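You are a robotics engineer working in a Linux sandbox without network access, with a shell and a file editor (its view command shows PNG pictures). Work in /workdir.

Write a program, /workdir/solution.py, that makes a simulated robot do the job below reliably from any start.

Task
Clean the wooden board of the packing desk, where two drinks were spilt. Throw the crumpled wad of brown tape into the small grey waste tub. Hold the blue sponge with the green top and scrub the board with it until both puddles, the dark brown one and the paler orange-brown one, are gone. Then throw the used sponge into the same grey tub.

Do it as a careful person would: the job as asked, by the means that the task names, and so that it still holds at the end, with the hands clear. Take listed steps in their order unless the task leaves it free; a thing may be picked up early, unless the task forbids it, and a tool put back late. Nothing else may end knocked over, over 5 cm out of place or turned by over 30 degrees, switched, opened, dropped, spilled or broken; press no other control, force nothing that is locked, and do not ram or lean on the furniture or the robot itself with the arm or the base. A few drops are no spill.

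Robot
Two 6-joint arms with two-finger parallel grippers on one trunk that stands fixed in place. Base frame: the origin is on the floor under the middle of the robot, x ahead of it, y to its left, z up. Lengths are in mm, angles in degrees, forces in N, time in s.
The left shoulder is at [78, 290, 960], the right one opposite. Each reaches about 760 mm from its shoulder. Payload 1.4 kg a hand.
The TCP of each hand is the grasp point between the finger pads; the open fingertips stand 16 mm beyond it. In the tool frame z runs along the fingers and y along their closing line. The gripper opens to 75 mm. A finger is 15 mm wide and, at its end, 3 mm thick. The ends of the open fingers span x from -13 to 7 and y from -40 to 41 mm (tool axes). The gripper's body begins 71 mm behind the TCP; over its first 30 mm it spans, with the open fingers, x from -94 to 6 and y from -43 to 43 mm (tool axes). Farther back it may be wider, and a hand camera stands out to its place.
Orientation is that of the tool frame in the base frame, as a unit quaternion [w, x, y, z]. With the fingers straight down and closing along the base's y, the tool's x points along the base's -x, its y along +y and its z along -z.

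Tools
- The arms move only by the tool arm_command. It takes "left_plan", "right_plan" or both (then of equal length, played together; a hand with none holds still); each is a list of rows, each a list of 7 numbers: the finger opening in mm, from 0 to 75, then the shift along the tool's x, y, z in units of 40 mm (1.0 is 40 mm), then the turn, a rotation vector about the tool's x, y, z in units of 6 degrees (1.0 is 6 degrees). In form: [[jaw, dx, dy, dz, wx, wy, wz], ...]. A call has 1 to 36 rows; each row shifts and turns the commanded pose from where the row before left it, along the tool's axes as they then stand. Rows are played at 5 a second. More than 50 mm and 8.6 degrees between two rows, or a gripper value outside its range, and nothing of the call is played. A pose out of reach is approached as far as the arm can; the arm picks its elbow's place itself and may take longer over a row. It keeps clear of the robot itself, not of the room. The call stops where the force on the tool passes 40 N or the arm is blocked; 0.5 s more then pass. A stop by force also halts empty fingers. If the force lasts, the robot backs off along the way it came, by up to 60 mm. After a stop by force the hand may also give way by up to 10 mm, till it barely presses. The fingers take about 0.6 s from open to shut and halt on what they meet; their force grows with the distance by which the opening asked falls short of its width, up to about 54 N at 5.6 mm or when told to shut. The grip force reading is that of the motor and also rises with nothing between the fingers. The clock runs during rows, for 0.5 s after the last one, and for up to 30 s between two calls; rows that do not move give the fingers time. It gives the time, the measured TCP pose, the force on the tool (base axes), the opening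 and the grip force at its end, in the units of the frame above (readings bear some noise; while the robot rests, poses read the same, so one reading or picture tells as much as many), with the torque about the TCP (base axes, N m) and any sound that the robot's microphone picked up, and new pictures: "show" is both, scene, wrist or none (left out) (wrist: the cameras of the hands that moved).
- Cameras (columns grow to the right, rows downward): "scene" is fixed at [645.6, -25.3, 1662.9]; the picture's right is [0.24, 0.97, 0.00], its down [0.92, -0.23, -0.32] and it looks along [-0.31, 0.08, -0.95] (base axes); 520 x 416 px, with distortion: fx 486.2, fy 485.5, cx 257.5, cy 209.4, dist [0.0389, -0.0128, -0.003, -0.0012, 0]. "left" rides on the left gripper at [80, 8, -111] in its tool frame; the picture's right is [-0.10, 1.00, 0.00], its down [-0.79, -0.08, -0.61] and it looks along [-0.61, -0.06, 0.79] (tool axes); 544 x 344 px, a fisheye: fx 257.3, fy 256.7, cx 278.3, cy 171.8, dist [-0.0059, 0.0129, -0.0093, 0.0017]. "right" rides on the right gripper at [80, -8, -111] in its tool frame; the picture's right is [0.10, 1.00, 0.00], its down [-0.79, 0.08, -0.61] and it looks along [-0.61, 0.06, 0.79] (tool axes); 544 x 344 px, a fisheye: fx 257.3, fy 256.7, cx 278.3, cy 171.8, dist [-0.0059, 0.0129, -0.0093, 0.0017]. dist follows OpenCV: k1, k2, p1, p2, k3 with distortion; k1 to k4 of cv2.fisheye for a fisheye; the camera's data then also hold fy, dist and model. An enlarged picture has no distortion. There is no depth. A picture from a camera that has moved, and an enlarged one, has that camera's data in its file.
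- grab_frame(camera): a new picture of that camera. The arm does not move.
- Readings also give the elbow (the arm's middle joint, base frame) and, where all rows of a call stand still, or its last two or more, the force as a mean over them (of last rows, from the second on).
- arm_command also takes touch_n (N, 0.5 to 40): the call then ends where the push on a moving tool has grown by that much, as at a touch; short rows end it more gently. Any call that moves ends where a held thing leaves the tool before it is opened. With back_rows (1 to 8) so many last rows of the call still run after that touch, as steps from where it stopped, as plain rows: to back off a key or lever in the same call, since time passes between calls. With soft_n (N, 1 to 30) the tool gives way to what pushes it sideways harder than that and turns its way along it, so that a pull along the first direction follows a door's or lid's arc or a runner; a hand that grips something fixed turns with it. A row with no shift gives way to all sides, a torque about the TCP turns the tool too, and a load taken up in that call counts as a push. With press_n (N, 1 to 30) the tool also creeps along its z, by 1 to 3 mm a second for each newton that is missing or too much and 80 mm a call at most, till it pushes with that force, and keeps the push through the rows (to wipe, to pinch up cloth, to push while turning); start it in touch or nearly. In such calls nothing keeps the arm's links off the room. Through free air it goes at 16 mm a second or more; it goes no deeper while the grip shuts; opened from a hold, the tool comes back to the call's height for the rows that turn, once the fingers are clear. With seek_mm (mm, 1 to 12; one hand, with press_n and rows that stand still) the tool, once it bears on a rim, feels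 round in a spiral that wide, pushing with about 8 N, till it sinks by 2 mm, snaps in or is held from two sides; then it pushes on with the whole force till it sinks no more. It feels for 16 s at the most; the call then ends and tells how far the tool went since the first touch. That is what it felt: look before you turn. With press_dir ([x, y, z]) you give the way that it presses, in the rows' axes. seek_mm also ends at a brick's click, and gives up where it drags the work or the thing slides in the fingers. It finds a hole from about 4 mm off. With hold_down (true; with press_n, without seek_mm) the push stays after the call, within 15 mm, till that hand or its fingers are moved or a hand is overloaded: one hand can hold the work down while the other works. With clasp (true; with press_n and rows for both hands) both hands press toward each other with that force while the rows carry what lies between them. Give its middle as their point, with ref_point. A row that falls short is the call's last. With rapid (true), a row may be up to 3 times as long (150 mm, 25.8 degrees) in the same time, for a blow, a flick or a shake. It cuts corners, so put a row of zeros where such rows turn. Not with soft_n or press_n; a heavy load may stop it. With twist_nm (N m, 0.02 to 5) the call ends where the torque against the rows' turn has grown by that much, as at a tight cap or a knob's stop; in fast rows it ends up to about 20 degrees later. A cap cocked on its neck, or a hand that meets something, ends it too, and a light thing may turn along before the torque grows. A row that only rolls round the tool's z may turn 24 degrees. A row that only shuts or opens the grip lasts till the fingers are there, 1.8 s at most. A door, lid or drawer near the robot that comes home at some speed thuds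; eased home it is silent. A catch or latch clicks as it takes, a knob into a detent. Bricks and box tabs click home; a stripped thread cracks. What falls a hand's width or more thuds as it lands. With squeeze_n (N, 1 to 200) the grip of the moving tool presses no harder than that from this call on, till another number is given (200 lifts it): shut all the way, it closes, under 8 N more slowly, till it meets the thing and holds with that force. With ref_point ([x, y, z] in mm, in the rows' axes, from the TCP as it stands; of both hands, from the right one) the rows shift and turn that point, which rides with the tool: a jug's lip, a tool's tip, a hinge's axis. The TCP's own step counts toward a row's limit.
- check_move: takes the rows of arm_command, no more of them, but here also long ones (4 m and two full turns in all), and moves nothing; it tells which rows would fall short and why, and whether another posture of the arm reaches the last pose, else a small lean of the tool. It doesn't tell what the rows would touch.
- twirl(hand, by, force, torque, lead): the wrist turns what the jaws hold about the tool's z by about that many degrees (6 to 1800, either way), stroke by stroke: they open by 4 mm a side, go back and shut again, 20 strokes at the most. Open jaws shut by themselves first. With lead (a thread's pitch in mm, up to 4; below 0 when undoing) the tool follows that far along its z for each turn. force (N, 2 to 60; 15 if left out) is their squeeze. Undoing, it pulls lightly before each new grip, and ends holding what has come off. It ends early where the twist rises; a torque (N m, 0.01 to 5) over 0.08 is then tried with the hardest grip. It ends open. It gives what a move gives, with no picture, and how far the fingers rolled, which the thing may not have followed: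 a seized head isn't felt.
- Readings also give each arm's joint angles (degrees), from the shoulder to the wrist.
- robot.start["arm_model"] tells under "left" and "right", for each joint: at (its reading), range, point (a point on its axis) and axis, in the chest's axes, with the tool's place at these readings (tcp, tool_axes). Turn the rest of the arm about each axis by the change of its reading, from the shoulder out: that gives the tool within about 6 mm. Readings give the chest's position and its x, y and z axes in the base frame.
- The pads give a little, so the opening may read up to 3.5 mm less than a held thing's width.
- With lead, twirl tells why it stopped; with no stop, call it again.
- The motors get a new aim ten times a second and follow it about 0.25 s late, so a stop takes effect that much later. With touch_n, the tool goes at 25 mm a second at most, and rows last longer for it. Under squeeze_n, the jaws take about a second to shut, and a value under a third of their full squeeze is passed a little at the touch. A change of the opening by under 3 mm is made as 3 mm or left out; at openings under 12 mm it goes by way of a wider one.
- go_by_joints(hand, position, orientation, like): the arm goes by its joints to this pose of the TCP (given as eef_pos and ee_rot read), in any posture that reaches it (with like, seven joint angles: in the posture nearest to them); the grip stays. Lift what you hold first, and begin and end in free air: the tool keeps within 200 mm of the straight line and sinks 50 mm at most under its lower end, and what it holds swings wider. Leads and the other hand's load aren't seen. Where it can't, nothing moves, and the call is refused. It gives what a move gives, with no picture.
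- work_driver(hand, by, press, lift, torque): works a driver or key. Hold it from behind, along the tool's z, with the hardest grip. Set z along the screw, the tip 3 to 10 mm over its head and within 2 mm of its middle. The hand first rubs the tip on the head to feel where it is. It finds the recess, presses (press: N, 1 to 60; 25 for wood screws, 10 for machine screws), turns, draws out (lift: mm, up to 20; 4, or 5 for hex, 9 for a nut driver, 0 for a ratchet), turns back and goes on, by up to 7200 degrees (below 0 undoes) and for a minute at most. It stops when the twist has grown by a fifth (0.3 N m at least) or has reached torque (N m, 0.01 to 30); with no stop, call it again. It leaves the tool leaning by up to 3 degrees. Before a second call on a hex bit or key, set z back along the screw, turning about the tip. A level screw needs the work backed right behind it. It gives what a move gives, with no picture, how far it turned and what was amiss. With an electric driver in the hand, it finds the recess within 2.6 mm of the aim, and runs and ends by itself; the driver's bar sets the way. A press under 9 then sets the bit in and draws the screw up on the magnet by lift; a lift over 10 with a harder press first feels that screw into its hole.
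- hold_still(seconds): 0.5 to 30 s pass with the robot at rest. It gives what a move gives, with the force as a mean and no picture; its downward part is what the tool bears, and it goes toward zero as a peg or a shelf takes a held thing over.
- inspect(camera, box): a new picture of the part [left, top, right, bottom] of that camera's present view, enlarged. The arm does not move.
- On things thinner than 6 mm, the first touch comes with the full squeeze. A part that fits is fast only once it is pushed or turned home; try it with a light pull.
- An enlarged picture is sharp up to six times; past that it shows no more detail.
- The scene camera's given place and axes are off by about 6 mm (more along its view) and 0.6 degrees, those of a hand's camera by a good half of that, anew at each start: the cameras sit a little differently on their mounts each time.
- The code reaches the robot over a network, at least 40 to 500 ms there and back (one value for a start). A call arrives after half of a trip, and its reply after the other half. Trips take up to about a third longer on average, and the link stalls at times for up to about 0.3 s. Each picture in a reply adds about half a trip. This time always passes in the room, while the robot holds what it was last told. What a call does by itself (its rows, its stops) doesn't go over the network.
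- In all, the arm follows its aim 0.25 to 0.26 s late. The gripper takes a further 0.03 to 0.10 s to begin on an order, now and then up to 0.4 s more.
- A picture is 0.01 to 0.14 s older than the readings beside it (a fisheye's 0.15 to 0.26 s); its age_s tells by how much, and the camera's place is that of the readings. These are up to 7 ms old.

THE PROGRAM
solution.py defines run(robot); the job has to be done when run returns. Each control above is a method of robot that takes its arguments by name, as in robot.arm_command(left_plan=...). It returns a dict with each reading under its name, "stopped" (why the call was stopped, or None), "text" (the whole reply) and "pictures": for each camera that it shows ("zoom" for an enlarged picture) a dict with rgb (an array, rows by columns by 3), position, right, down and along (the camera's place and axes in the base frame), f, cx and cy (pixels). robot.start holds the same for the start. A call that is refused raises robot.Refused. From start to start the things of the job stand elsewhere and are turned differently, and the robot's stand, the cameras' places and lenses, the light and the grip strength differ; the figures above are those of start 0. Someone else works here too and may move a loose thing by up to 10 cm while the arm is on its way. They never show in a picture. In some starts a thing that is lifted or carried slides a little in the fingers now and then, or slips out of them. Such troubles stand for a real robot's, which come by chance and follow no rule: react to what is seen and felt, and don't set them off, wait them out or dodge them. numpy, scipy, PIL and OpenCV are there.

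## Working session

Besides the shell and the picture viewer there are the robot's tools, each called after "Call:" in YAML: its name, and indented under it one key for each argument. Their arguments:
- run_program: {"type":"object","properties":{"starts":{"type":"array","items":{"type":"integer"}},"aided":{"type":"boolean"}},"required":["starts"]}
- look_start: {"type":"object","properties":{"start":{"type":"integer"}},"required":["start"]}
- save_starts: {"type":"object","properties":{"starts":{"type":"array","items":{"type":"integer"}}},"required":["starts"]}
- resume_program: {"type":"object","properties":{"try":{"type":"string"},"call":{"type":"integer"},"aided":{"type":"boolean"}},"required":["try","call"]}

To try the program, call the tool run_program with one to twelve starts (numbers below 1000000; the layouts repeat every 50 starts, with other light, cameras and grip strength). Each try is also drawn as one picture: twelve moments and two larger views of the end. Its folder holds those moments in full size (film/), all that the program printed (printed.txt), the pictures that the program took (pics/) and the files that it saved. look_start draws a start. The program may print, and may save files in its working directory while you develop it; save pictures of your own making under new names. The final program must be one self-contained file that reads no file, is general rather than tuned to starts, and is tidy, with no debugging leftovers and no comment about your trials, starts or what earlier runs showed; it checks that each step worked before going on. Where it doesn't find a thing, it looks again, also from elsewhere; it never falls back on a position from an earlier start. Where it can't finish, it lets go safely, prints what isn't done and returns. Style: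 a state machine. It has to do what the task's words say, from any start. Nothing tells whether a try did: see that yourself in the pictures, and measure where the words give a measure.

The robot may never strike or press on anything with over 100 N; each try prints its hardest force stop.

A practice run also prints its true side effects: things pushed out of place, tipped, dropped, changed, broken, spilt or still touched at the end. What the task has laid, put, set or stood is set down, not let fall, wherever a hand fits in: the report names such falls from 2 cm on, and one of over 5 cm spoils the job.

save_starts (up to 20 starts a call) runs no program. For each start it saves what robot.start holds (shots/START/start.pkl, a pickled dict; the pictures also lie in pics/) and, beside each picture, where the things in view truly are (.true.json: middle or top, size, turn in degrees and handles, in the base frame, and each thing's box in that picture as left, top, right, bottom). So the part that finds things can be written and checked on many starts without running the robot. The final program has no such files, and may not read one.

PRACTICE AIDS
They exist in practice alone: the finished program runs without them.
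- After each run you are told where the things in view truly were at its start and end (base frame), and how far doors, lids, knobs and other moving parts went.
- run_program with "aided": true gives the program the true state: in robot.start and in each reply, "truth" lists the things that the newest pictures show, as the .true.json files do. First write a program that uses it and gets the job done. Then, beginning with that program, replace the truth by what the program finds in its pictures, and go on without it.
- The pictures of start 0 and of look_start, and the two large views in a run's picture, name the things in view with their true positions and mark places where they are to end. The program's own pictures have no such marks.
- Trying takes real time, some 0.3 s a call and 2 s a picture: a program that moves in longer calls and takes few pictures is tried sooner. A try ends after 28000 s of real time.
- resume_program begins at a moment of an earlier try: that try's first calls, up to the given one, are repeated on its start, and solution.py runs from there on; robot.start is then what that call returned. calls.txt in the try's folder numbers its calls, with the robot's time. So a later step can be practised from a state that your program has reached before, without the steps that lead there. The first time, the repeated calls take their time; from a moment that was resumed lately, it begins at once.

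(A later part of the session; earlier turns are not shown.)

```bash
cd /workdir; sed -n 420,860p solution.py
```

```text
    def follow_tub(self, tub):
        """The tub near where it stood, told by its edges against the wood, whatever lies in it."""
        zone = self.grown(self.silhouette(tub.surface()), 28)
        mat = self.grown(self.blue & (self.light > -0.6), 5)
        patches = self.patches(self.opened(zone & ~mat & ~self.wood, 16), 10000)
        fit = best_fit([self.fit(self.outline(patch, mat | ~zone), [tub]) for patch in patches], 3.8)
        if fit:
            return fit.box
        return tub if self.wood[self.silhouette(tub.surface())].mean() < 0.1 else None

    def find_sponge(self):
        """The sponge, found by its green layer."""
        patches = self.patches(self.opened(self.closed(self.green, 4), 8), 2500)
        fit = best_fit([self.fit_patch(patch, GREEN_LAYER, ~self.seen) for patch in patches[:4]], 5.0)
        return fit and sponge_under(fit.box)

    def find_tipped_sponge(self):
        """The sponge if it lies on its side, with the yaw at which the blue is left of the green."""
        for patch in self.patches(self.opened(self.closed(self.green | self.blue, 6), 10), 2000):
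            green, blue = self.xy[patch & self.green], self.xy[patch & self.blue]
            if min(len(green), len(blue)) > 0.1 * patch.sum():
                fit = best_fit([self.fit_patch(patch, TIPPED_SPONGE, ~self.seen)], 3.0)
                if fit:
                    side = (blue.mean(axis=0) - green.mean(axis=0)) @ fit.box.axes[1]
                    return replace(fit.box, yaw=fit.box.yaw + 180 * (side < 0))
        return None

    def packaging(self):
        """The red-orange cartons and pouches, with their labels."""
        orange = self.seen & (self.red > 0.33) & (self.red > self.yellow + 0.04)
        hulls = [self.hull(patch) for patch in self.patches(self.closed(orange, 8), 700)]
        return np.any(hulls + [np.zeros_like(orange)], axis=0)

    def against_wood(self, layer, reach=35):
        """A layer less the level that it has on the clean wood nearby."""
        weight = self.opened(self.wood & (np.abs(self.brown) < 0.15), 8).astype("f4")

        def blur(values):
            return cv2.GaussianBlur(values.astype("f4"), (0, 0), reach / self.cell)

        for _ in range(3):
            difference = layer - blur(layer * weight) / (blur(weight) + 1e-3)
            spread = np.median(np.abs(difference[weight > 0])) if weight.any() else 0
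            weight = weight * (np.abs(difference) < 0.01 + 5 * spread)
        return difference

    def brown_patches(self):
        """Brown patches with wood around them: the puddles and the wad."""
        brown, light = self.against_wood(self.brown), self.against_wood(self.light)
        usable = (self.seen & self.grown(self.board, 6) & (light > -1.7)
                  & ~self.grown(self.packaging(), 8))
        tinted = usable & (brown > 0.075) & (self.red > -0.02)
        glint = usable & ((light > 0.11) | (light > -0.08) & (brown < -0.08)) & self.grown(tinted, 20)
        mask = self.closed(tinted, 4) | self.closed(glint | tinted & self.grown(glint, 12), 12)
        found = []
        for patch in self.patches(self.opened(self.filled(mask), 6), 150):
            ring = self.grown(patch, 14) & ~self.grown(patch, 5) & self.seen
            coloured = patch & tinted
            if (self.wood[ring].mean() > 0.35 and coloured.sum() > 0.08 * patch.sum()
                    and np.median((self.red - self.yellow)[coloured]) < 0.08):
                found.append(Patch(self.xy[patch], patch.sum() * self.cell ** 2,
                                   float(np.percentile(brown[coloured], 90))))
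        return found

    def wad_among(self, patches):
        for patch in patches:
            if patch.strength > 0.33 and 350 < patch.area < 1700 and patch.width < 42:
                xy = self.meets(at(patch.xy, BOARD_Z) - self.camera, WAD.middle[2])
                wad = replace(WAD, xy=xy, yaw=bearing(patch.axes[:, 1]))
                if self.shows_all_of(wad):
                    return wad
        return None

    def tub_has_moved(self, tub, before, arm):
        """Whether wood shows where the tub stood, or the tub where wood was."""
        place, in_the_way = self.silhouette(tub.surface()), self.grown(self.silhouette(arm), 25)
        white_forearm = in_the_way & (self.glare | (self.light > -0.1) & (self.brown < -0.06))
        left = place & self.wood & ~before.wood & ~white_forearm
        taken = before.wood & self.grey & ~self.wood & self.grown(place, 40) & ~place & ~in_the_way
        return bool(self.patches(self.opened(left | taken, 6), 300))

    def shows_in_tub(self, tub, colour, least_area):
        """Whether a patch of this colour lies within the tub's rim."""
        place = self.silhouette(tub.surface())
        return any(place[patch].mean() > 0.93
                   for patch in self.patches(self.opened(colour, 4), least_area))

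    def held_sponge_shift(self, whole, layer, reach=45):
        """From where the held sponge and its green layer are thought to be to where they are seen.

        The hand hides much of it, so this is the least shift that covers the green and spares the wood.
        """
        def overlap(seen, shape):
            padded = np.pad(self.opened(seen, 3), reach).astype("f4")
            return cv2.matchTemplate(padded, shape.astype("f4"), cv2.TM_CCORR)

        shifts = self.cell * (np.moveaxis(np.indices((2 * reach + 1,) * 2), 0, 2) - reach)
        score = self.cell ** 2 * (overlap(self.green, self.grown(self.silhouette(layer), 2))
                                  - 0.5 * overlap(self.wood, self.depth_in(self.silhouette(whole)) > 8))
        best = np.argmax(score - 0.5 * (shifts ** 2).sum(axis=2))
        return shifts.reshape(-1, 2)[best] * (self.camera[2] - layer[:, 2].mean()) / (self.camera[2] - BOARD_Z)

    def footprint(self, points, margin):
        return self.grown(self.silhouette(np.column_stack([points, np.full(len(points), BOARD_Z)])), margin)

    def tint(self):
        return cv2.GaussianBlur(self.against_wood(self.brown, 60).astype("f4"), (0, 0), 1.5 / self.cell)

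    def flecks(self, contrast):
        """Small spots that are darker or lighter than what is around them, as wet ones are."""
        light = cv2.GaussianBlur(self.rgb[..., 1], (0, 0), 1.0)
        level = cv2.medianBlur(light.round().astype("u1"), 25)
        return np.abs(light - level) > contrast * level

    def residue(self, puddle, before, tub, least_area):
        """The places in and around a puddle that are still stained or wet; None if it is not in plain view."""
        bare = self.wood | (self.brown > 0)
        place, behind_tub = self.footprint(puddle, 3), self.grown(self.silhouette(tub.surface()), 8)
        if bare[place].mean() < 0.8 or (bare | behind_tub)[place].mean() < 0.98:
            return None
        figure = before.wood & ~self.footprint(puddle, 5) & ~self.grown(before.tint() > 0.07, 5)
        tint = self.tint() - np.where(figure, np.maximum(before.tint(), 0), 0)
        zone = self.footprint(puddle, 55) & (self.depth_in(self.filled(bare)) > 5)
        zone &= ~self.grown(self.packaging(), 8)
        grain = 1.5 * np.median(np.abs(tint[zone]))
        patches = self.patches(zone & (tint > np.clip(4 * grain, 0.022, 0.04)), least_area)
        wet = self.flecks(0.04) & ~(figure & self.grown(before.flecks(0.025), 2))
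        patches += self.patches(zone & wet, 30 + least_area)
        return self.xy[np.any(patches, axis=0)] if patches else np.empty((0, 2))


class CloseUp(View):
    """A hand camera's picture of what is near the fingers."""
    HEIGHT_PLAY = 10.0
    LEAN_PLAY = 4.0

    def __init__(self, picture, in_the_way):
        self.picture = picture
        rows, columns = np.indices(picture["rgb"].shape[:2])
        x, y = (columns - picture["cx"]) / picture["f"], (rows - picture["cy"]) / picture["fy"]
        radius = np.hypot(x, y) + 1e-9
        table = np.linspace(0, 1.5, 300)
        angle = np.interp(radius, fisheye_radius(picture, table), table)
        rays = (np.dstack([x * np.sin(angle) / radius, y * np.sin(angle) / radius, np.cos(angle)])
                @ np.array([picture["right"], picture["down"], picture["along"]]))
        rgb = cv2.GaussianBlur(picture["rgb"].astype("f4"), (0, 0), 1.0)
        super().__init__(picture, rays, rgb, radius < 1.0, 0.6)
        self.hidden = self.grown(np.any([self.silhouette(part) for part in in_the_way], axis=0), 1.5)

    def cells_of(self, points):
        return np.column_stack(project(self.picture, points)[::-1])

    def _patches_at(self, mask, box, reach, least_area):
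        zone = self.grown(self.silhouette(box.surface()), reach / 2)
        mask = self.opened(self.closed(mask & ~self.hidden, 3), 3)
        return [patch for patch in self.patches(mask, least_area) if zone[patch].any()]

    def find_wad(self, expected, reach):
        """The brown patch of the wad's size that lies nearest to where it is expected."""
        found = []
        for patch in self._patches_at(self.tape, expected, reach, 100):
            places = self.meets(self.rays[patch], expected.middle[2])
            wad = replace(expected, xy=self.meets(self.rays[patch].mean(axis=0), expected.middle[2]),
                          yaw=bearing(Patch(places, 0, 0).axes[:, 1]))
            size = patch.sum() / self.silhouette(wad.surface()).sum()
            if 0.3 < size < 1.8 and np.linalg.norm(wad.xy - expected.xy) < reach:
                found.append(wad)
        return min(found, key=lambda wad: np.linalg.norm(wad.xy - expected.xy), default=None)

    def find_sponge(self, expected, reach):
        layer = green_layer_of(expected)
        fits = [self.fit_patch(patch, layer, self.hidden, (0, -20, 20))
                for patch in self._patches_at(self.green, layer, reach, 200)]
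        fit = best_fit([fit for fit in fits if fit and fit.lean < 12
                        and np.linalg.norm(fit.box.middle - layer.middle) < reach], 1.5)
        return fit and replace(fit, box=sponge_under(fit.box))


# -------------------------------------------------------------------------------- arms

OPEN = 75.0
CAMERA_ON_TOOL = np.array([80.0, 0.0, -111.0])
WRIST_ON_TOOL = np.array([-44.0, 0.0, -190.0])
HOUSING_ON_TOOL = np.array(list(product((0.0, -115.0), (-110.0, 110.0), (-90.0, -160.0))))
MAX_ROWS = 36
EMPTY_WIDTH = 6.0
NEAREST_X = (255.0, 200.0)      # for the TCP and the camera, to stay off the robot's stand


def gripper_points(opening):
    """Points on the outside of the tapered fingers, the body and the camera (tool frame)."""
    points = []
    for share in np.linspace(0, 1, 17):
        for x in np.linspace(7, -13 - 60 * share, 4):
            points += [(x, side * (opening / 2 + 3 + 21 * share), 16 - 80 * share) for side in (-1, 1)]
    points += [(x, y, -71) for x in (6, -44, -94) for y in (-52, 0, 52)]
    points += [CAMERA_ON_TOOL + (x, y, z) for x in (-13, 13) for y in (-22, 22) for z in (-13, 13)]
    return np.array(points, float)


def fingertips(opening):
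    return np.array([(x, y, 16.0) for x in (-13, 7) for y in (-opening / 2, opening / 2)])


def finger_points(opening, side):
    """Corners of one finger (tool frame)."""
    corners = np.array([(7, 0, 16), (7, 3, 16), (-10, 0, 11), (7, 0, -64), (7, 24, -64), (-64, 0, -64)], float)
    return (corners + [0, opening / 2, 0]) * [1, side, 1]


def tip_depth(pose, opening):
    """How far the lowest fingertip is below the grasp point."""
    return -float((fingertips(opening) @ pose.axes.T)[:, 2].min())


class Kinematics:
    """Tells which poses an arm reaches with its elbow bent and its joints off their ends."""
    JOINTS = [0, 1, 3, 4, 5, 6]

    def __init__(self, start, side):
        model = start["arm_model"][side]
        chest_axes, chest = np.array(start["chest axes"]).T, np.array(start["chest position"])
        self.rest = np.radians(model["at"])[self.JOINTS]
        self.limits = np.radians(np.array(model["range"])[self.JOINTS] + [4, -4])
        self.limits[2, 0], self.limits[3, 1] = np.radians([30, 75])     # elbow and wrist pitch
        self.pivots = np.array(model["point"])[self.JOINTS] @ chest_axes.T + chest
        self.spins = np.array(model["axis"])[self.JOINTS] @ chest_axes.T
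        self.spins /= np.linalg.norm(self.spins, axis=1)[:, None]
        self.tcp = chest_axes @ np.array(model["tcp"]) + chest
        self.tool = chest_axes @ np.array(model["tool_axes"]).T
        self.base = self.pivots[0, :2]

    def forward(self, joints):
        """TCP, tool axes, joint axes and joint places for rows of joint angles (radians)."""
        turn, shift = np.tile(np.eye(3), (len(joints), 1, 1)), np.zeros((len(joints), 3))
        spins, pivots = [], []
        for spin, pivot, change in zip(self.spins, self.pivots, (joints - self.rest).T):
            spins.append(turn @ spin)
            pivots.append(turn @ pivot + shift)
            turn = turn @ Rotation.from_rotvec(np.outer(change, spin)).as_matrix()
            shift = pivots[-1] - turn @ pivot
        return turn @ self.tcp + shift, turn @ self.tool, np.stack(spins, 1), np.stack(pivots, 1)

    def reaches(self, poses):
        """For each pose, whether the arm can take it."""
        positions = np.array([pose.position for pose in poses])
        angles = np.array([(-pose.tilt, pose.roll, pose.heading) for pose in poses])
        axes = Rotation.from_euler("yxz", angles, degrees=True).as_matrix() @ FINGERS_DOWN
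        radial = np.arctan2(*(positions[:, :2] - self.base).T[::-1])
        joints = np.tile(np.radians([0.0, 55, 60, 55, 90, 0]), (len(poses), 1))
        joints[:, 0] = radial * np.sign(self.spins[0, 2])
        joints[:, 5] = (np.radians(angles[:, 2]) - radial) * np.sign(self.spins[5, 2])
        for _ in range(25):
            joints = np.clip(joints, *self.limits.T)
            tcp, tool, spins, pivots = self.forward(joints)
            twist = Rotation.from_matrix(axes @ tool.transpose(0, 2, 1)).as_rotvec()
            error = np.hstack([positions - tcp, 200 * twist])
            slopes = np.concatenate([np.cross(spins, tcp[:, None] - pivots), 200 * spins], axis=2)
            step = np.linalg.solve(slopes @ slopes.transpose(0, 2, 1) + 200 * np.eye(6),
                                   slopes @ error[..., None])[..., 0]
            joints = joints + step / np.maximum(1, np.abs(step).max(axis=1, keepdims=True) / 0.4)
        ahead = np.column_stack([positions[:, 0], (positions + axes @ CAMERA_ON_TOOL)[:, 0]])
        return (np.linalg.norm(error, axis=1) < 1.0) & (ahead > NEAREST_X).all(axis=1)

    def cheapest(self, options):
        """Of (cost, poses, plan) options, the cheapest plan whose poses are all in reach."""
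        options = sorted(options, key=lambda option: option[0])
        for first in range(0, len(options), 150):
            batch = options[first:first + 150]
            reached = iter(self.reaches([pose for _, poses, _ in batch for pose in poses]))
            for _, poses, plan in batch:
                if all([next(reached) for _ in poses]):
                    return plan
        return None


class CameraMount:
    """Learns how far a hand camera sits off its given place, from the open fingers' edges."""
    FINGER_EDGE = np.array([(-35, 0, -25), (-10, 0, 9), (6.5, 0, 14.5), (7, 2, 14.5),
                            (7, 6.5, -10), (7, 18, -40)])

    def __init__(self):
        steps = np.meshgrid(np.arange(-8, 8.1, 0.5), np.arange(-8, 8.1, 1), np.arange(-6, 6.1, 2))
        self.shifts = np.column_stack([step.ravel() for step in steps])    # right, down, along
        self.votes = -0.001 * (self.shifts ** 2).sum(axis=1)

    @staticmethod
    def _axes(picture):
        return np.array([picture["right"], picture["down"], picture["along"]])

    def learn(self, picture, pose, opening):
        light = cv2.GaussianBlur(np.log(picture["rgb"].sum(axis=2).astype("f4") + 30), (0, 0), 0.8)
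        edge = np.vstack([np.linspace(a, b, 8, endpoint=False)
                          for a, b in zip(self.FINGER_EDGE, self.FINGER_EDGE[1:])])
        for side in (-1, 1):
            points = pose.carry((edge + [0, opening / 2, 0]) * [1, side, 1])
            cells = np.dstack(project(picture, points - (self.shifts @ self._axes(picture))[:, None]))
            outward = side * np.gradient(cells, axis=1)[..., ::-1] * [1, -1]
            outward *= 1.5 / np.linalg.norm(outward, axis=2, keepdims=True)
            outside, inside = (cv2.remap(light, (cells + way * outward).astype("f4"), None, cv2.INTER_LINEAR)
                               for way in (1, -1))
            self.votes += np.clip(outside - inside, -0.1, 0.5).mean(axis=1)

    def corrected(self, picture):
        shift = self.shifts[np.argmax(self.votes)] @ self._axes(picture)
        return dict(picture, position=np.asarray(picture["position"]) + shift)


class Setback(Exception):
    """A step did not work out; the job goes back to looking at the desk."""


class Arm:
    """One arm, moved to poses in the base frame.

    Rows of arm_command are steps from the commanded pose, which the soft arm trails and
    which cannot be read; `aim` keeps track of it.
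    """

    def __init__(self, robot, side):
        self.robot, self.side = robot, side
        self.model = Kinematics(robot.start, side)
        self._read(robot.start)
        self.aim = self.pose
        self.opening = OPEN
        self.load = None              # points round what the hand holds, in the tool frame
        self.offset = np.zeros(3)     # from the scene camera's places to this arm's readings
        self.wood_colour = Map(robot.start["pictures"][side]).wood_colour
        self.mount = CameraMount()
        self.mount.learn(robot.start["pictures"][side], self.pose, self.width)

    def _read(self, reply):
        w, x, y, z = reply[f"{self.side}_ee_rot"]
        self.pose = Pose.of(reply[f"{self.side}_eef_pos"], Rotation.from_quat([x, y, z, w]).as_matrix())
        self.width = reply[f"{self.side}_grip_width"]
        self.reply = reply

    def radial(self, xy):
        return bearing(xy - self.model.base)

    def distance(self, xy):
        return float(np.linalg.norm(xy - self.model.base))

    def hand(self):
        """Points on the gripper and its load (tool frame)."""
        return np.vstack([gripper_points(self.width), *([] if self.load is None else [self.load])])

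    def outline(self):
        """Points whose hull holds the load, the hand and the forearm, as the scene camera sees them."""
        joints = [self.pose.carry(WRIST_ON_TOOL), self.reply[f"{self.side}_elbow"]]
        cube = np.array(list(product((-50, 50), repeat=3)))
        hand = self.pose.carry(np.vstack([self.hand(), HOUSING_ON_TOOL]))
        return np.vstack([hand, *(cube + joint for joint in joints)]) - self.offset

    def _play(self, path, **options):
        """Play one row for each pose of the path."""
        for first in range(0, len(path), MAX_ROWS):
            rows = []
            for pose in path[first:first + MAX_ROWS]:
                axes = self.aim.axes
                turn = Rotation.from_matrix(axes.T @ pose.axes).as_rotvec(degrees=True)
                shift = axes.T @ (pose.position - self.aim.position)
                rows.append([float(value) for value in (self.opening, *shift / 40, *turn / 6)])
                self.aim = pose
            self._read(self.robot.arm_command(**{f"{self.side}_plan": rows}, **options))
            if self.reply["stopped"]:
                self.aim = self.pose
                raise Setback(f"the {self.side} arm stopped: {self.reply['stopped']}")
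            if self.load is not None and self.width < EMPTY_WIDTH:
                raise Setback(f"the {self.side} hand is empty")

    def _path(self, poses, step):
        path, last = [], self.aim
        for pose in poses:
            rows = max(np.linalg.norm(pose.position - last.position) / step,
                       np.abs(pose.angles - last.angles).sum() / 6, 1)
            rows = int(np.ceil(rows))
            path += [last.toward(pose, (row + 1) / rows) for row in range(rows)]
            last = pose
        return path

    def slide(self, *poses, step=20):
        self._play(self._path(poses, step))

    def move(self, *poses, step=30):
        """A move that ends in free air, where the arm rests near its aim even if rows fell short."""
        self.slide(*poses, step=step)
        lag = np.array([9, 9, 16])
        self.aim = Pose(self.pose.position + np.clip(self.aim.position - self.pose.position, -lag, lag),
                        *(self.pose.angles + np.clip(self.aim.angles - self.pose.angles, -2.5, 2.5)))

    def approach(self, pose, step=12):
        """Go to a pose nearby, making up for the lag that the last reading showed."""
        lag = self.pose.position - self.aim.position
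        self.move(pose.shifted(-lag * [0.6, 0.6, 1]), step=step)

    def come_down_to(self, pose):
        """Meet a pose exactly along the closing line.

        The hand swerves as it starts to sink, so each correction is made by way of a higher place.
        """
        for _ in range(4):
            aim = pose.shifted(self.aim.position - self.pose.position)
            self.move(aim.shifted(25 * UP), aim, step=10)
            if abs((pose.xy - self.pose.xy) @ unit(pose.heading + 90)) < 1.5:
                return

    def sink_to(self, z, step=8):
        """Sink through free air to this height."""
        for _ in range(5):
            if self.pose.z - z < 1.0:
                return
            self.move(self.aim.at_height(z - max(0.0, self.pose.z - self.aim.z)), step=step)
        if self.pose.z - z > 4:
            raise Setback(f"something is under the {self.side} hand")

    def rise_to(self, z, step=15):
        if self.pose.z < z - 3:
            self.move(self.aim.at_height(z + 7), step=step)

    def touch_down(self, expected_z, give):
        """Sink until the hand or its load bears on the board and the arm has given way this much."""
        self.slide(self.aim.shifted(-max(12.0, self.pose.z - expected_z - 12) * UP), step=5)
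        free_lag = min(self.pose.z - self.aim.z, 14.0)
        while (missing := give + free_lag - (self.pose.z - self.aim.z)) > 1:
            if self.pose.z < expected_z - 30:
                raise Setback(f"the {self.side} hand does not feel the board")
            self.slide(self.aim.shifted(-(missing + 2) * UP), step=4)

    def holds(self):
        """Whether the load is still there once the fingers have had time to shut."""
        if self.load is not None:
            self._read(self.robot.hold_still(seconds=1.5))
            if self.width < EMPTY_WIDTH:
                self.load = None
        return self.load is not None

    def set_jaws(self, opening, squeeze=200):
        self.opening, self.load = opening, None
        self._play([self.aim] * 2, squeeze_n=squeeze)
```

```bash
cd /workdir; sed -n 860,1260p solution.py
```

```text
        self._play([self.aim] * 2, squeeze_n=squeeze)

    def picture(self):
        self._play([self.aim], show="wrist")
        picture = self.reply["pictures"][self.side]
        if self.opening > 40 and self.width > 40:
            self.mount.learn(picture, self.pose, self.width)
        return dict(self.mount.corrected(picture), wood_colour=self.wood_colour)

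    def look(self):
        picture = self.picture()
        parts = [finger_points(self.width, side) for side in (-1, 1)]
        parts += [] if self.load is None else [self.load]
        return CloseUp(picture, [self.pose.carry(part) for part in parts])


# ---------------------------------------------------------------------------- planning

TRAVEL_Z = 865.0            # at this height the hand and its load pass over the tub
RELEASE_LIFT = 35.0         # by which the hand rises from what it has let go
TUB_WALL = 4.0
WAD_GRIP_HEIGHT = 3.0       # of the fingertips above the board
SPONGE_GRIP_HEIGHT = 12.0
SPONGE_GRIP_BACK = 6.0      # leaning fingers bear on the sponge ahead of the grasp point
SCRUB_TILT = 45.0           # the lean that lets the right arm reach the far side of the board
SCRUB_ROOM = 30.0           # that the sponge needs between a puddle and the tub
SCRUB_LAG = 12.0            # by which the sponge trails its aim as it slides


def shortfall(value, wanted):
    return max(0.0, wanted - value)


def with_tips_at(pose, opening, z):
    return pose.at_height(z + tip_depth(pose, opening))


def crowding(points, obstacles, wanted=12.0):
    """By how much these points come nearer to the obstacles than is wanted."""
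    return sum(shortfall(box.distance(points).min(), wanted) for box in obstacles)


def with_reserve(arm, pose, spare=10.0):
    """The pose, the one above it, and both a little farther out, to leave room to correct."""
    poses = [pose, pose.at_height(max(TRAVEL_Z, pose.z + RELEASE_LIFT))]
    return poses + [p.over(p.xy + spare * unit(arm.radial(p.xy))) for p in poses]


def width_across(wad, heading):
    along, across = unit(heading - wad.yaw)
    return float(np.hypot(wad.length * across, wad.width * along))


def plan_wad_grip(arm, wad, obstacles, shunned):
    """The best (cost, pose, opening) in which this arm takes the wad, or None.

    Headings near the shunned ones cost more.
    """
    options = []
    for turn, (room, aside) in product(range(-105, 106, 7), ((30, 0), (18, 0), (22, -6), (22, 6))):
        heading = arm.radial(wad.xy) + turn
        skew = abs(wrap(heading - wad.yaw, 180))
        opening = min(OPEN, width_across(wad, heading) + room)
        hand = gripper_points(opening)
        base_cost = (min(skew ** 2 / 30, 60 + (90 - skew) ** 2 / 10) + abs(turn) / 12 + (30 - room)
                     + 2 * abs(aside) + 20 * sum(abs(wrap(heading - other)) < 30 for other in shunned))
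        for tilt, roll, back in product((15, 25, 35, 45), (0, -10, 10), (0, 10) if skew > 70 else (0,)):
            xy = wad.xy + aside * unit(heading + 90) - back * unit(heading)
            pose = with_tips_at(Pose(at(xy, 0), heading, tilt, roll), opening, wad.foot + WAD_GRIP_HEIGHT)
            sight = np.linspace(at(wad.xy, wad.top), pose.carry(CAMERA_ON_TOOL) + 35 * UP, 12)
            cost = (base_cost + (tilt - 25) ** 2 / 25 + abs(roll) + back * (55 - tilt) / 12
                    + 5 * crowding(pose.carry(hand), obstacles) + 20 * crowding(sight, obstacles, 2))
            options.append((cost, with_reserve(arm, pose), (cost, pose, opening)))
    return arm.model.cheapest(options)


def plan_feel(arm, grip, view, obstacles):
    """A pose like the grip in which the shut fingers touch bare wood close by, or None."""
    room = view.room()
    options = []
    for distance, angle in product((45, 60, 80, 110), range(0, 360, 20)):
        pose = with_tips_at(grip.over(grip.xy + distance * unit(angle)), 0, BOARD_Z)
        cost = (distance / 5 + 2 * shortfall(view.sample(room, pose.carry(fingertips(0))).min(), 20)
                + 3 * crowding(pose.carry(gripper_points(0)), obstacles, 15))
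        options.append((cost, with_reserve(arm, pose), pose))
    return arm.model.cheapest(options)


def sponge_grip(sponge, heading, tilt, roll=0.0, back=SPONGE_GRIP_BACK):
    pose = Pose(at(sponge.xy - back * unit(heading), 0), heading, tilt, roll)
    return with_tips_at(pose, OPEN, sponge.foot + SPONGE_GRIP_HEIGHT)


def sponge_grips(arm, sponge, obstacles, tilts, rolls=(0,)):
    """(cost, pose) for ways to take the sponge across its width."""
    for half_turn, tilt, roll, back in product((0, 180), tilts, rolls, (0, 10, -10)):
        turn = wrap(sponge.yaw + half_turn - arm.radial(sponge.xy))
        pose = sponge_grip(sponge, arm.radial(sponge.xy) + turn, tilt, roll, SPONGE_GRIP_BACK + back)
        yield (abs(tilt - 25) / 3 + 2 * abs(roll) + abs(back) + abs(turn) / 12
               + 3 * crowding(pose.carry(gripper_points(OPEN)), obstacles)), pose


def plan_handover(giver, taker, view, sponge, tub):
    """Poses in which the giver takes the sponge and sets it down to suit the taker, or None."""
    room = view.room(ignored=sponge)
    options = []
    for xy in view.xy[::8, ::8][room[::8, ::8] > 45]:
        if taker.distance(xy) < 620 and giver.distance(xy) < 520:
            for turn in (0, -15, -30):
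                spot = replace(sponge, xy=xy, yaw=taker.radial(xy) + turn)
                grip = sponge_grip(spot, spot.yaw, SCRUB_TILT)
                cost = (3 * shortfall(view.sample(room, spot.surface()).min(), 35) + abs(turn) / 5
                        + np.linalg.norm(xy - sponge.xy) / 20
                        + 3 * crowding(grip.carry(gripper_points(OPEN)), [tub], 20))
                options.append((cost, with_reserve(taker, grip, 30), spot))
    spot = taker.model.cheapest(options)
    if not spot:
        return None
    options = []
    for cost, grip in sponge_grips(giver, sponge, [tub], (4, 12, 18, 25, 32, 40, 48), (0, -6, 6, -12, 12)):
        back = (sponge.xy - grip.xy) @ unit(grip.heading)
        for heading in (spot.yaw, spot.yaw - 180):
            put = sponge_grip(spot, heading, grip.tilt, grip.roll, back)
            extra = (abs(heading - grip.heading) / 20 + abs(heading - giver.radial(spot.xy)) / 8
                     + 3 * crowding(put.carry(gripper_points(OPEN)), [tub]))
            options.append((cost + extra, with_reserve(giver, grip) + [put, put.shifted(40 * UP)], (grip, put)))
    return giver.model.cheapest(options)


def plan_drop(arm, tub, tilt):
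    """The pose from which the arm's load falls most freely into the tub, or None."""
    mouth = replace(tub, length=tub.length - 2 * TUB_WALL, width=tub.width - 2 * TUB_WALL)
    hand = np.vstack([arm.load, fingertips(OPEN)])
    radial = arm.radial(tub.xy)
    options = []
    for turn, more_tilt, roll in product(range(-100, 101, 5), range(0, 41, 8), range(0, 49, 12)):
        if tilt + more_tilt > 62:
            continue
        pose = Pose(np.zeros(3), radial + turn, tilt + more_tilt, -np.sign(turn) * roll)
        height = tub.top + 12 - pose.carry(hand)[:, 2].min()
        points = pose.carry(arm.load)[:, :2]
        for short in (0, 7, 14):
            xy = tub.xy - short * unit(radial) - points.mean(axis=0)
            margin = -mouth.outline_distance(points + xy).max()
            cost = -min(margin, 20) + roll ** 2 / 200 + more_tilt / 8 + short / 4 + abs(turn) / 40
            drop = replace(pose, position=at(xy, height))
            options += [(cost + (20 - spare) / 2, with_reserve(arm, drop, spare), drop) for spare in (20, 10, 0)]
    return arm.model.cheapest(options)


def clear_place(view, tub, stain):
    """The nearest free place at which the tub leaves room to scrub these points, or None."""
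    free = view.room(ignored=tub) > 0
    for distance, angle in product(range(10, 121, 5), range(0, 360, 10)):
        place = replace(tub, xy=tub.xy + distance * unit(angle))
        if (place.outline_distance(stain).min() > SCRUB_ROOM + 18
                and free[view.footprint(place.surface()[:, :2], 2)].all()):
            return place
    return None


def plan_tub_grip(arm, tub, shift, obstacles):
    """The pose in which the fingers pinch a wall of the tub to slide it by this shift, or None."""
    options = []
    for wall, way, tilt in product((0, 90, 180, 270), (-90, 90), (15, 25, 35, 45)):
        xy = tub.xy + ((tub.width if wall % 180 else tub.length) - TUB_WALL) / 2 * unit(tub.yaw + wall)
        turn = wrap(tub.yaw + wall + way - arm.radial(xy))
        grip = with_tips_at(Pose(at(xy, 0), arm.radial(xy) + turn, tilt), 0, tub.top - 20)
        cost = abs(turn) / 10 + tilt / 5 + crowding(grip.carry(gripper_points(OPEN)), obstacles)
        options.append((cost, with_reserve(arm, grip) + with_reserve(arm, grip.shifted(shift)), grip))
    return arm.model.cheapest(options)


def plan_push(arm, sponge, tub):
    """Poses between which the shut fingers push the tipped sponge over onto its blue face, or None."""
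    hand = gripper_points(0)
    options = []
    for turn, tilt in product(range(-60, 61, 15), (10, 25, 40)):
        pose = with_tips_at(Pose(sponge.middle, arm.radial(sponge.xy) + turn, tilt), 0, sponge.top - 11)
        start, end = (pose.over(sponge.xy + way * sponge.axes[1]) for way in (-60, 30))
        cost = abs(turn) / 15 + crowding(start.carry(hand), [sponge, tub], 20) + crowding(end.carry(hand), [tub])
        options.append((cost, with_reserve(arm, start) + with_reserve(arm, end), (start, end)))
    return arm.model.cheapest(options)


def scrubbing_give(arm, xy):
    """How far the arm, which is softer farther out, gives way when it bears down with about 5 N."""
    return float(np.clip(15 * (arm.distance(xy) / 570) ** 2, 8, 18))


def scrubbing_aim(pose):
    """The aim that holds the hand in this pose once the arm has given way against the board."""
    return replace(pose, tilt=pose.tilt - 5).shifted(-at(17 * unit(pose.heading), 26))


def scrub_loop(stain, heading, margin):
    """Places for the sponge's middle on a loop that takes it over all of a stain and a margin."""
    axes = np.array([unit(heading), unit(heading + 90)])
    local = stain @ axes.T
    low, high = local.min(axis=0), local.max(axis=0)
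    half = np.maximum((high - low - [SPONGE.length, SPONGE.width]) / 2 + [30, 24], 18) + SCRUB_LAG + margin
    circle = np.array([unit(angle) for angle in range(0, 360, 30)])
    return ((low + high) / 2 + half * np.sign(circle) * np.abs(circle) ** 0.7) @ axes


def plan_scrub(arm, stain, grip, tub, headings, margin):
    """A loop of poses that scrubs the stain with the sponge as taken by this grip, or None.

    Each pose is drawn toward the stain's middle as far as reach and the tub demand.
    """
    hand = arm.hand()
    shares = np.linspace(1, -0.5, 10)
    options = []
    for heading in headings:
        pose = replace(grip.over((0, 0)), heading=heading)
        turn = heading - arm.radial(stain.mean(axis=0))
        lead = pose.carry(arm.load)[:, :2].mean(axis=0)
        places = scrub_loop(stain, heading, margin) - lead
        middle = places.mean(axis=0)
        poses = [pose.over(middle + share * (xy - middle)) for xy in places for share in shares]
        fine = arm.model.reaches([scrubbing_aim(p) for p in poses])
        fine = (fine & [not crowding(p.carry(hand), [tub], 2) for p in poses]).reshape(len(places), -1)
        loop = [poses[k * len(shares) + row.argmax()] for k, row in enumerate(fine) if row.any()]
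        if len(loop) > 3:
            covers = [replace(SPONGE, xy=p.xy + lead, yaw=p.heading).outline_distance(stain) < -14 for p in loop]
            dwell = np.mean(covers, axis=0)
            options.append((5 * np.mean(dwell < 0.1) - np.percentile(dwell, 2) + abs(turn) / 100, loop))
    return min(options, key=lambda option: option[0])[1] if options else None


# ----------------------------------------------------------------------------- the job

PARKED = {"left": Pose(np.array([300.0, 390.0, 1030.0]), 20, 18),
          "right": Pose(np.array([270.0, -440.0, 1000.0]), -30, 12)}
# The left hand passes here so that it stays high until it is clear of the cartons.
LEFT_GATE = Pose(np.array([300.0, 160.0, 1020.0]), -25, 18)
LOOKOUTS = [("right", (380, 20)), ("right", (470, -130)), ("left", (340, 130)), ("left", (470, 90))]
SQUEEZE = 15
CARRY_HEIGHT = 30.0
SCRUB_ROUNDS = 4            # of three loops each
BOARD_CHECKS = 6
ATTEMPTS = {"survey": 30, "search": 7, "take_wad": 9, "bin_wad": 8, "take_sponge": 14, "pass_sponge": 8,
            "lay_sponge_flat": 4, "scrub": 24, "check_board": 9, "bin_sponge": 8, "free_hand": 10,
            "clear_tub": 3, "return_tub": 3, "recover": 20, "retreat": 5}


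class Job:
    """The states are the methods named in ATTEMPTS; each returns the next, or None at the end."""

    def __init__(self, robot):
        self.robot = robot
        self.left, self.right = Arm(robot, "left"), Arm(robot, "right")
        self.arm = self.right           # the arm at work
        self.state = self.last_state = "survey"
        self.mishaps = (Setback, robot.Refused, ValueError, cv2.error)      # the last two: an unusable picture
        self.attempts = dict.fromkeys(ATTEMPTS, 0)
        self.alarms = dict.fromkeys(ATTEMPTS, 0)
        self.view = Map(robot.start["pictures"]["scene"])
        self.wood_colour = self.view.wood_colour
        self.tub = self.sponge = self.tipped_sponge = self.wad = None
        self.tub_home = None            # where the tub stood before it was slid aside
        self.puddles = []               # each as the points that it covered at first
        self.unscrubbed = None          # a close view of each puddle
        self.stains = None              # what is still to be scrubbed, once scrubbing has begun
        self.wad_grips = []             # (arm, pose) of each try to take the wad
        self.grip = self.green_top = None
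        self.opening = OPEN             # with which the hand came down round its load
        self.wad_binned = self.scrubbed = self.board_clean = self.sponge_binned = False

    def run(self):
        self.take_in(self.view)
        while self.state and self.attempts[self.state] < ATTEMPTS[self.state]:
            self.attempts[self.state] += 1
            try:
                self.state = getattr(self, self.state)()
            except self.mishaps as setback:
                print(f"{self.state}: {setback}")
                if self.state in ("recover", "retreat"):
                    self.state = "retreat"
                else:
                    self.state, self.last_state = "recover", self.state
        self.finish()

    # ---- looking

    def scene(self):
        picture = self.robot.grab_frame(camera="scene")["pictures"]["scene"]
        return Map(dict(picture, wood_colour=self.wood_colour))

    def scene_close(self, area):
        picture = self.robot.start["pictures"]["scene"]
        u, v = project(picture, [(x, y, BOARD_Z) for x in area[:2] for y in area[2:]])
        rows, columns = picture["rgb"].shape[:2]
        box = [int(np.clip(u.min(), 0, columns - 40)), int(np.clip(v.min(), 0, rows - 40)),
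               int(np.clip(u.max() + 1, 40, columns)), int(np.clip(v.max() + 1, 40, rows))]
        picture = self.robot.inspect(camera="scene", box=box)["pictures"]["zoom"]
        return Map(dict(picture, wood_colour=self.wood_colour), area, 1.0)

    def take_in(self, view):
        """Add what a view shows to what is known."""
        self.tub = self.tub or view.find_tub()
        self.sponge = self.sponge or view.find_sponge()
        self.tipped_sponge = None if self.sponge else self.tipped_sponge or view.find_tipped_sponge()
        if not self.tub:
            return
        tub = view.silhouette(self.tub.surface())
        patches = [patch for patch in view.brown_patches()
                   if self.right.distance(patch.xy) < 730 and not view.sample(tub, patch.xy)]
        self.wad = self.wad or view.wad_among(patches)
        for patch in patches:
            if patch.area > 1700 and self.stains is None:
                self.add_puddle(patch.points, view.rough)

    def add_puddle(self, points, rough):
        """Exact views of one puddle add up, since a part of it may have been hidden or have spread."""
        for k, puddle in enumerate(self.puddles):
            if np.linalg.norm(points.mean(axis=0) - puddle.mean(axis=0)) < 80:
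                if not rough:
                    self.puddles[k] = np.unique(np.vstack([puddle, points]).round(), axis=0)
                return
        if not rough or len(self.puddles) < 2:
            self.puddles.append(points)

    def look_in_tub(self):
        if self.tub and (self.attempts["bin_wad"] or self.attempts["take_sponge"]):
            view = self.scene_close(around(self.tub.xy, 120))
            self.wad_binned |= not self.wad and view.shows_in_tub(self.tub, view.tape, 150)
            self.sponge_binned = view.shows_in_tub(self.tub, view.green | view.blue, 1800)

    def obstacles(self):
        return [box for box in (self.tub, self.sponge, self.tipped_sponge) if box]

    def missing(self):
        found = {"the tub": self.tub, "the wad": self.wad or self.wad_binned, "a puddle": len(self.puddles) >= 2,
                 "the sponge": self.sponge or self.tipped_sponge or self.sponge_binned}
        return [name for name, thing in found.items() if not thing]

    def stand_aside(self, xy):
        """Hold the load over other parts of the board in turn, to give a view of this place."""
        arm = self.arm
        places = [puddle.mean(axis=0) for puddle in self.puddles] + [self.grip.xy, self.tub.xy]
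        for place in sorted(places, key=lambda place: -np.linalg.norm(place - xy)):
            pose = Pose(at(place, TRAVEL_Z), arm.radial(place), self.grip.tilt)
            if arm.model.reaches([pose])[0]:
                self.travel(arm, pose, step=20)
                yield

    def tub_seems_moved(self):
        """Alarms that keep coming in one state are the arm's own doing, and are no longer heeded."""
        moved = self.alarms[self.state] < 3 and self.scene().tub_has_moved(self.tub, self.view, self.arm.outline())
        self.alarms[self.state] += moved
        return moved

    def tub_stayed(self):
        """With a load in the hand, check that the tub is where it was; if it is not, find it anew."""
        if not self.tub_seems_moved():
            return True
        for _ in self.stand_aside(self.tub.xy):
            view = self.scene()
            tub = view.find_tub()
            if tub and not view.sample(view.silhouette(self.arm.outline()), tub.xy):
                self.view, self.tub = view, tub
                return False
        raise Setback("the tub is out of sight")

    def close_look(self):
        """The hand camera's view on the way to a grip, which was planned round the tub."""
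        if self.tub_seems_moved():
            raise Setback("the tub is not where it was")
        return self.arm.look()

    def locate_sponge(self):
        """Renew the arm's offset from where the scene camera sees the held sponge; gives the change."""
        arm = self.arm
        whole, layer = (arm.pose.carry(points) - arm.offset for points in (arm.load, self.green_top))
        view = self.scene_close(around(self.view.meets(whole.mean(axis=0) - self.view.camera, BOARD_Z), 110))
        change = -at(view.held_sponge_shift(whole, layer), 0)
        arm.offset = arm.offset + change
        return change

    # ---- moving

    def park(self, arm):
        home = PARKED[arm.side]
        if np.linalg.norm(arm.pose.position - home.position) > 25:
            arm.rise_to(TRAVEL_Z)
            arm.move(*([LEFT_GATE, home] if arm is self.left else [home]), step=45)

    def travel(self, arm, pose, step=35):
        """Go to above this pose, high enough to pass over the tub."""
        height = max(TRAVEL_Z + arm.offset[2], pose.z)
        arm.rise_to(height)
        gate = [LEFT_GATE] if arm is self.left and arm.pose.z > 1000 else []
        arm.move(*gate, pose.at_height(height), step=step)

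    def carry(self, pose):
        """Take the load to above this pose, low over the board unless the tub is in the way."""
        arm = self.arm
        above = pose.shifted(CARRY_HEIGHT * UP)
        start = arm.aim.at_height(above.z)
        swept = np.vstack([start.toward(above, share).carry(arm.hand()) for share in np.linspace(0, 1, 30)])
```

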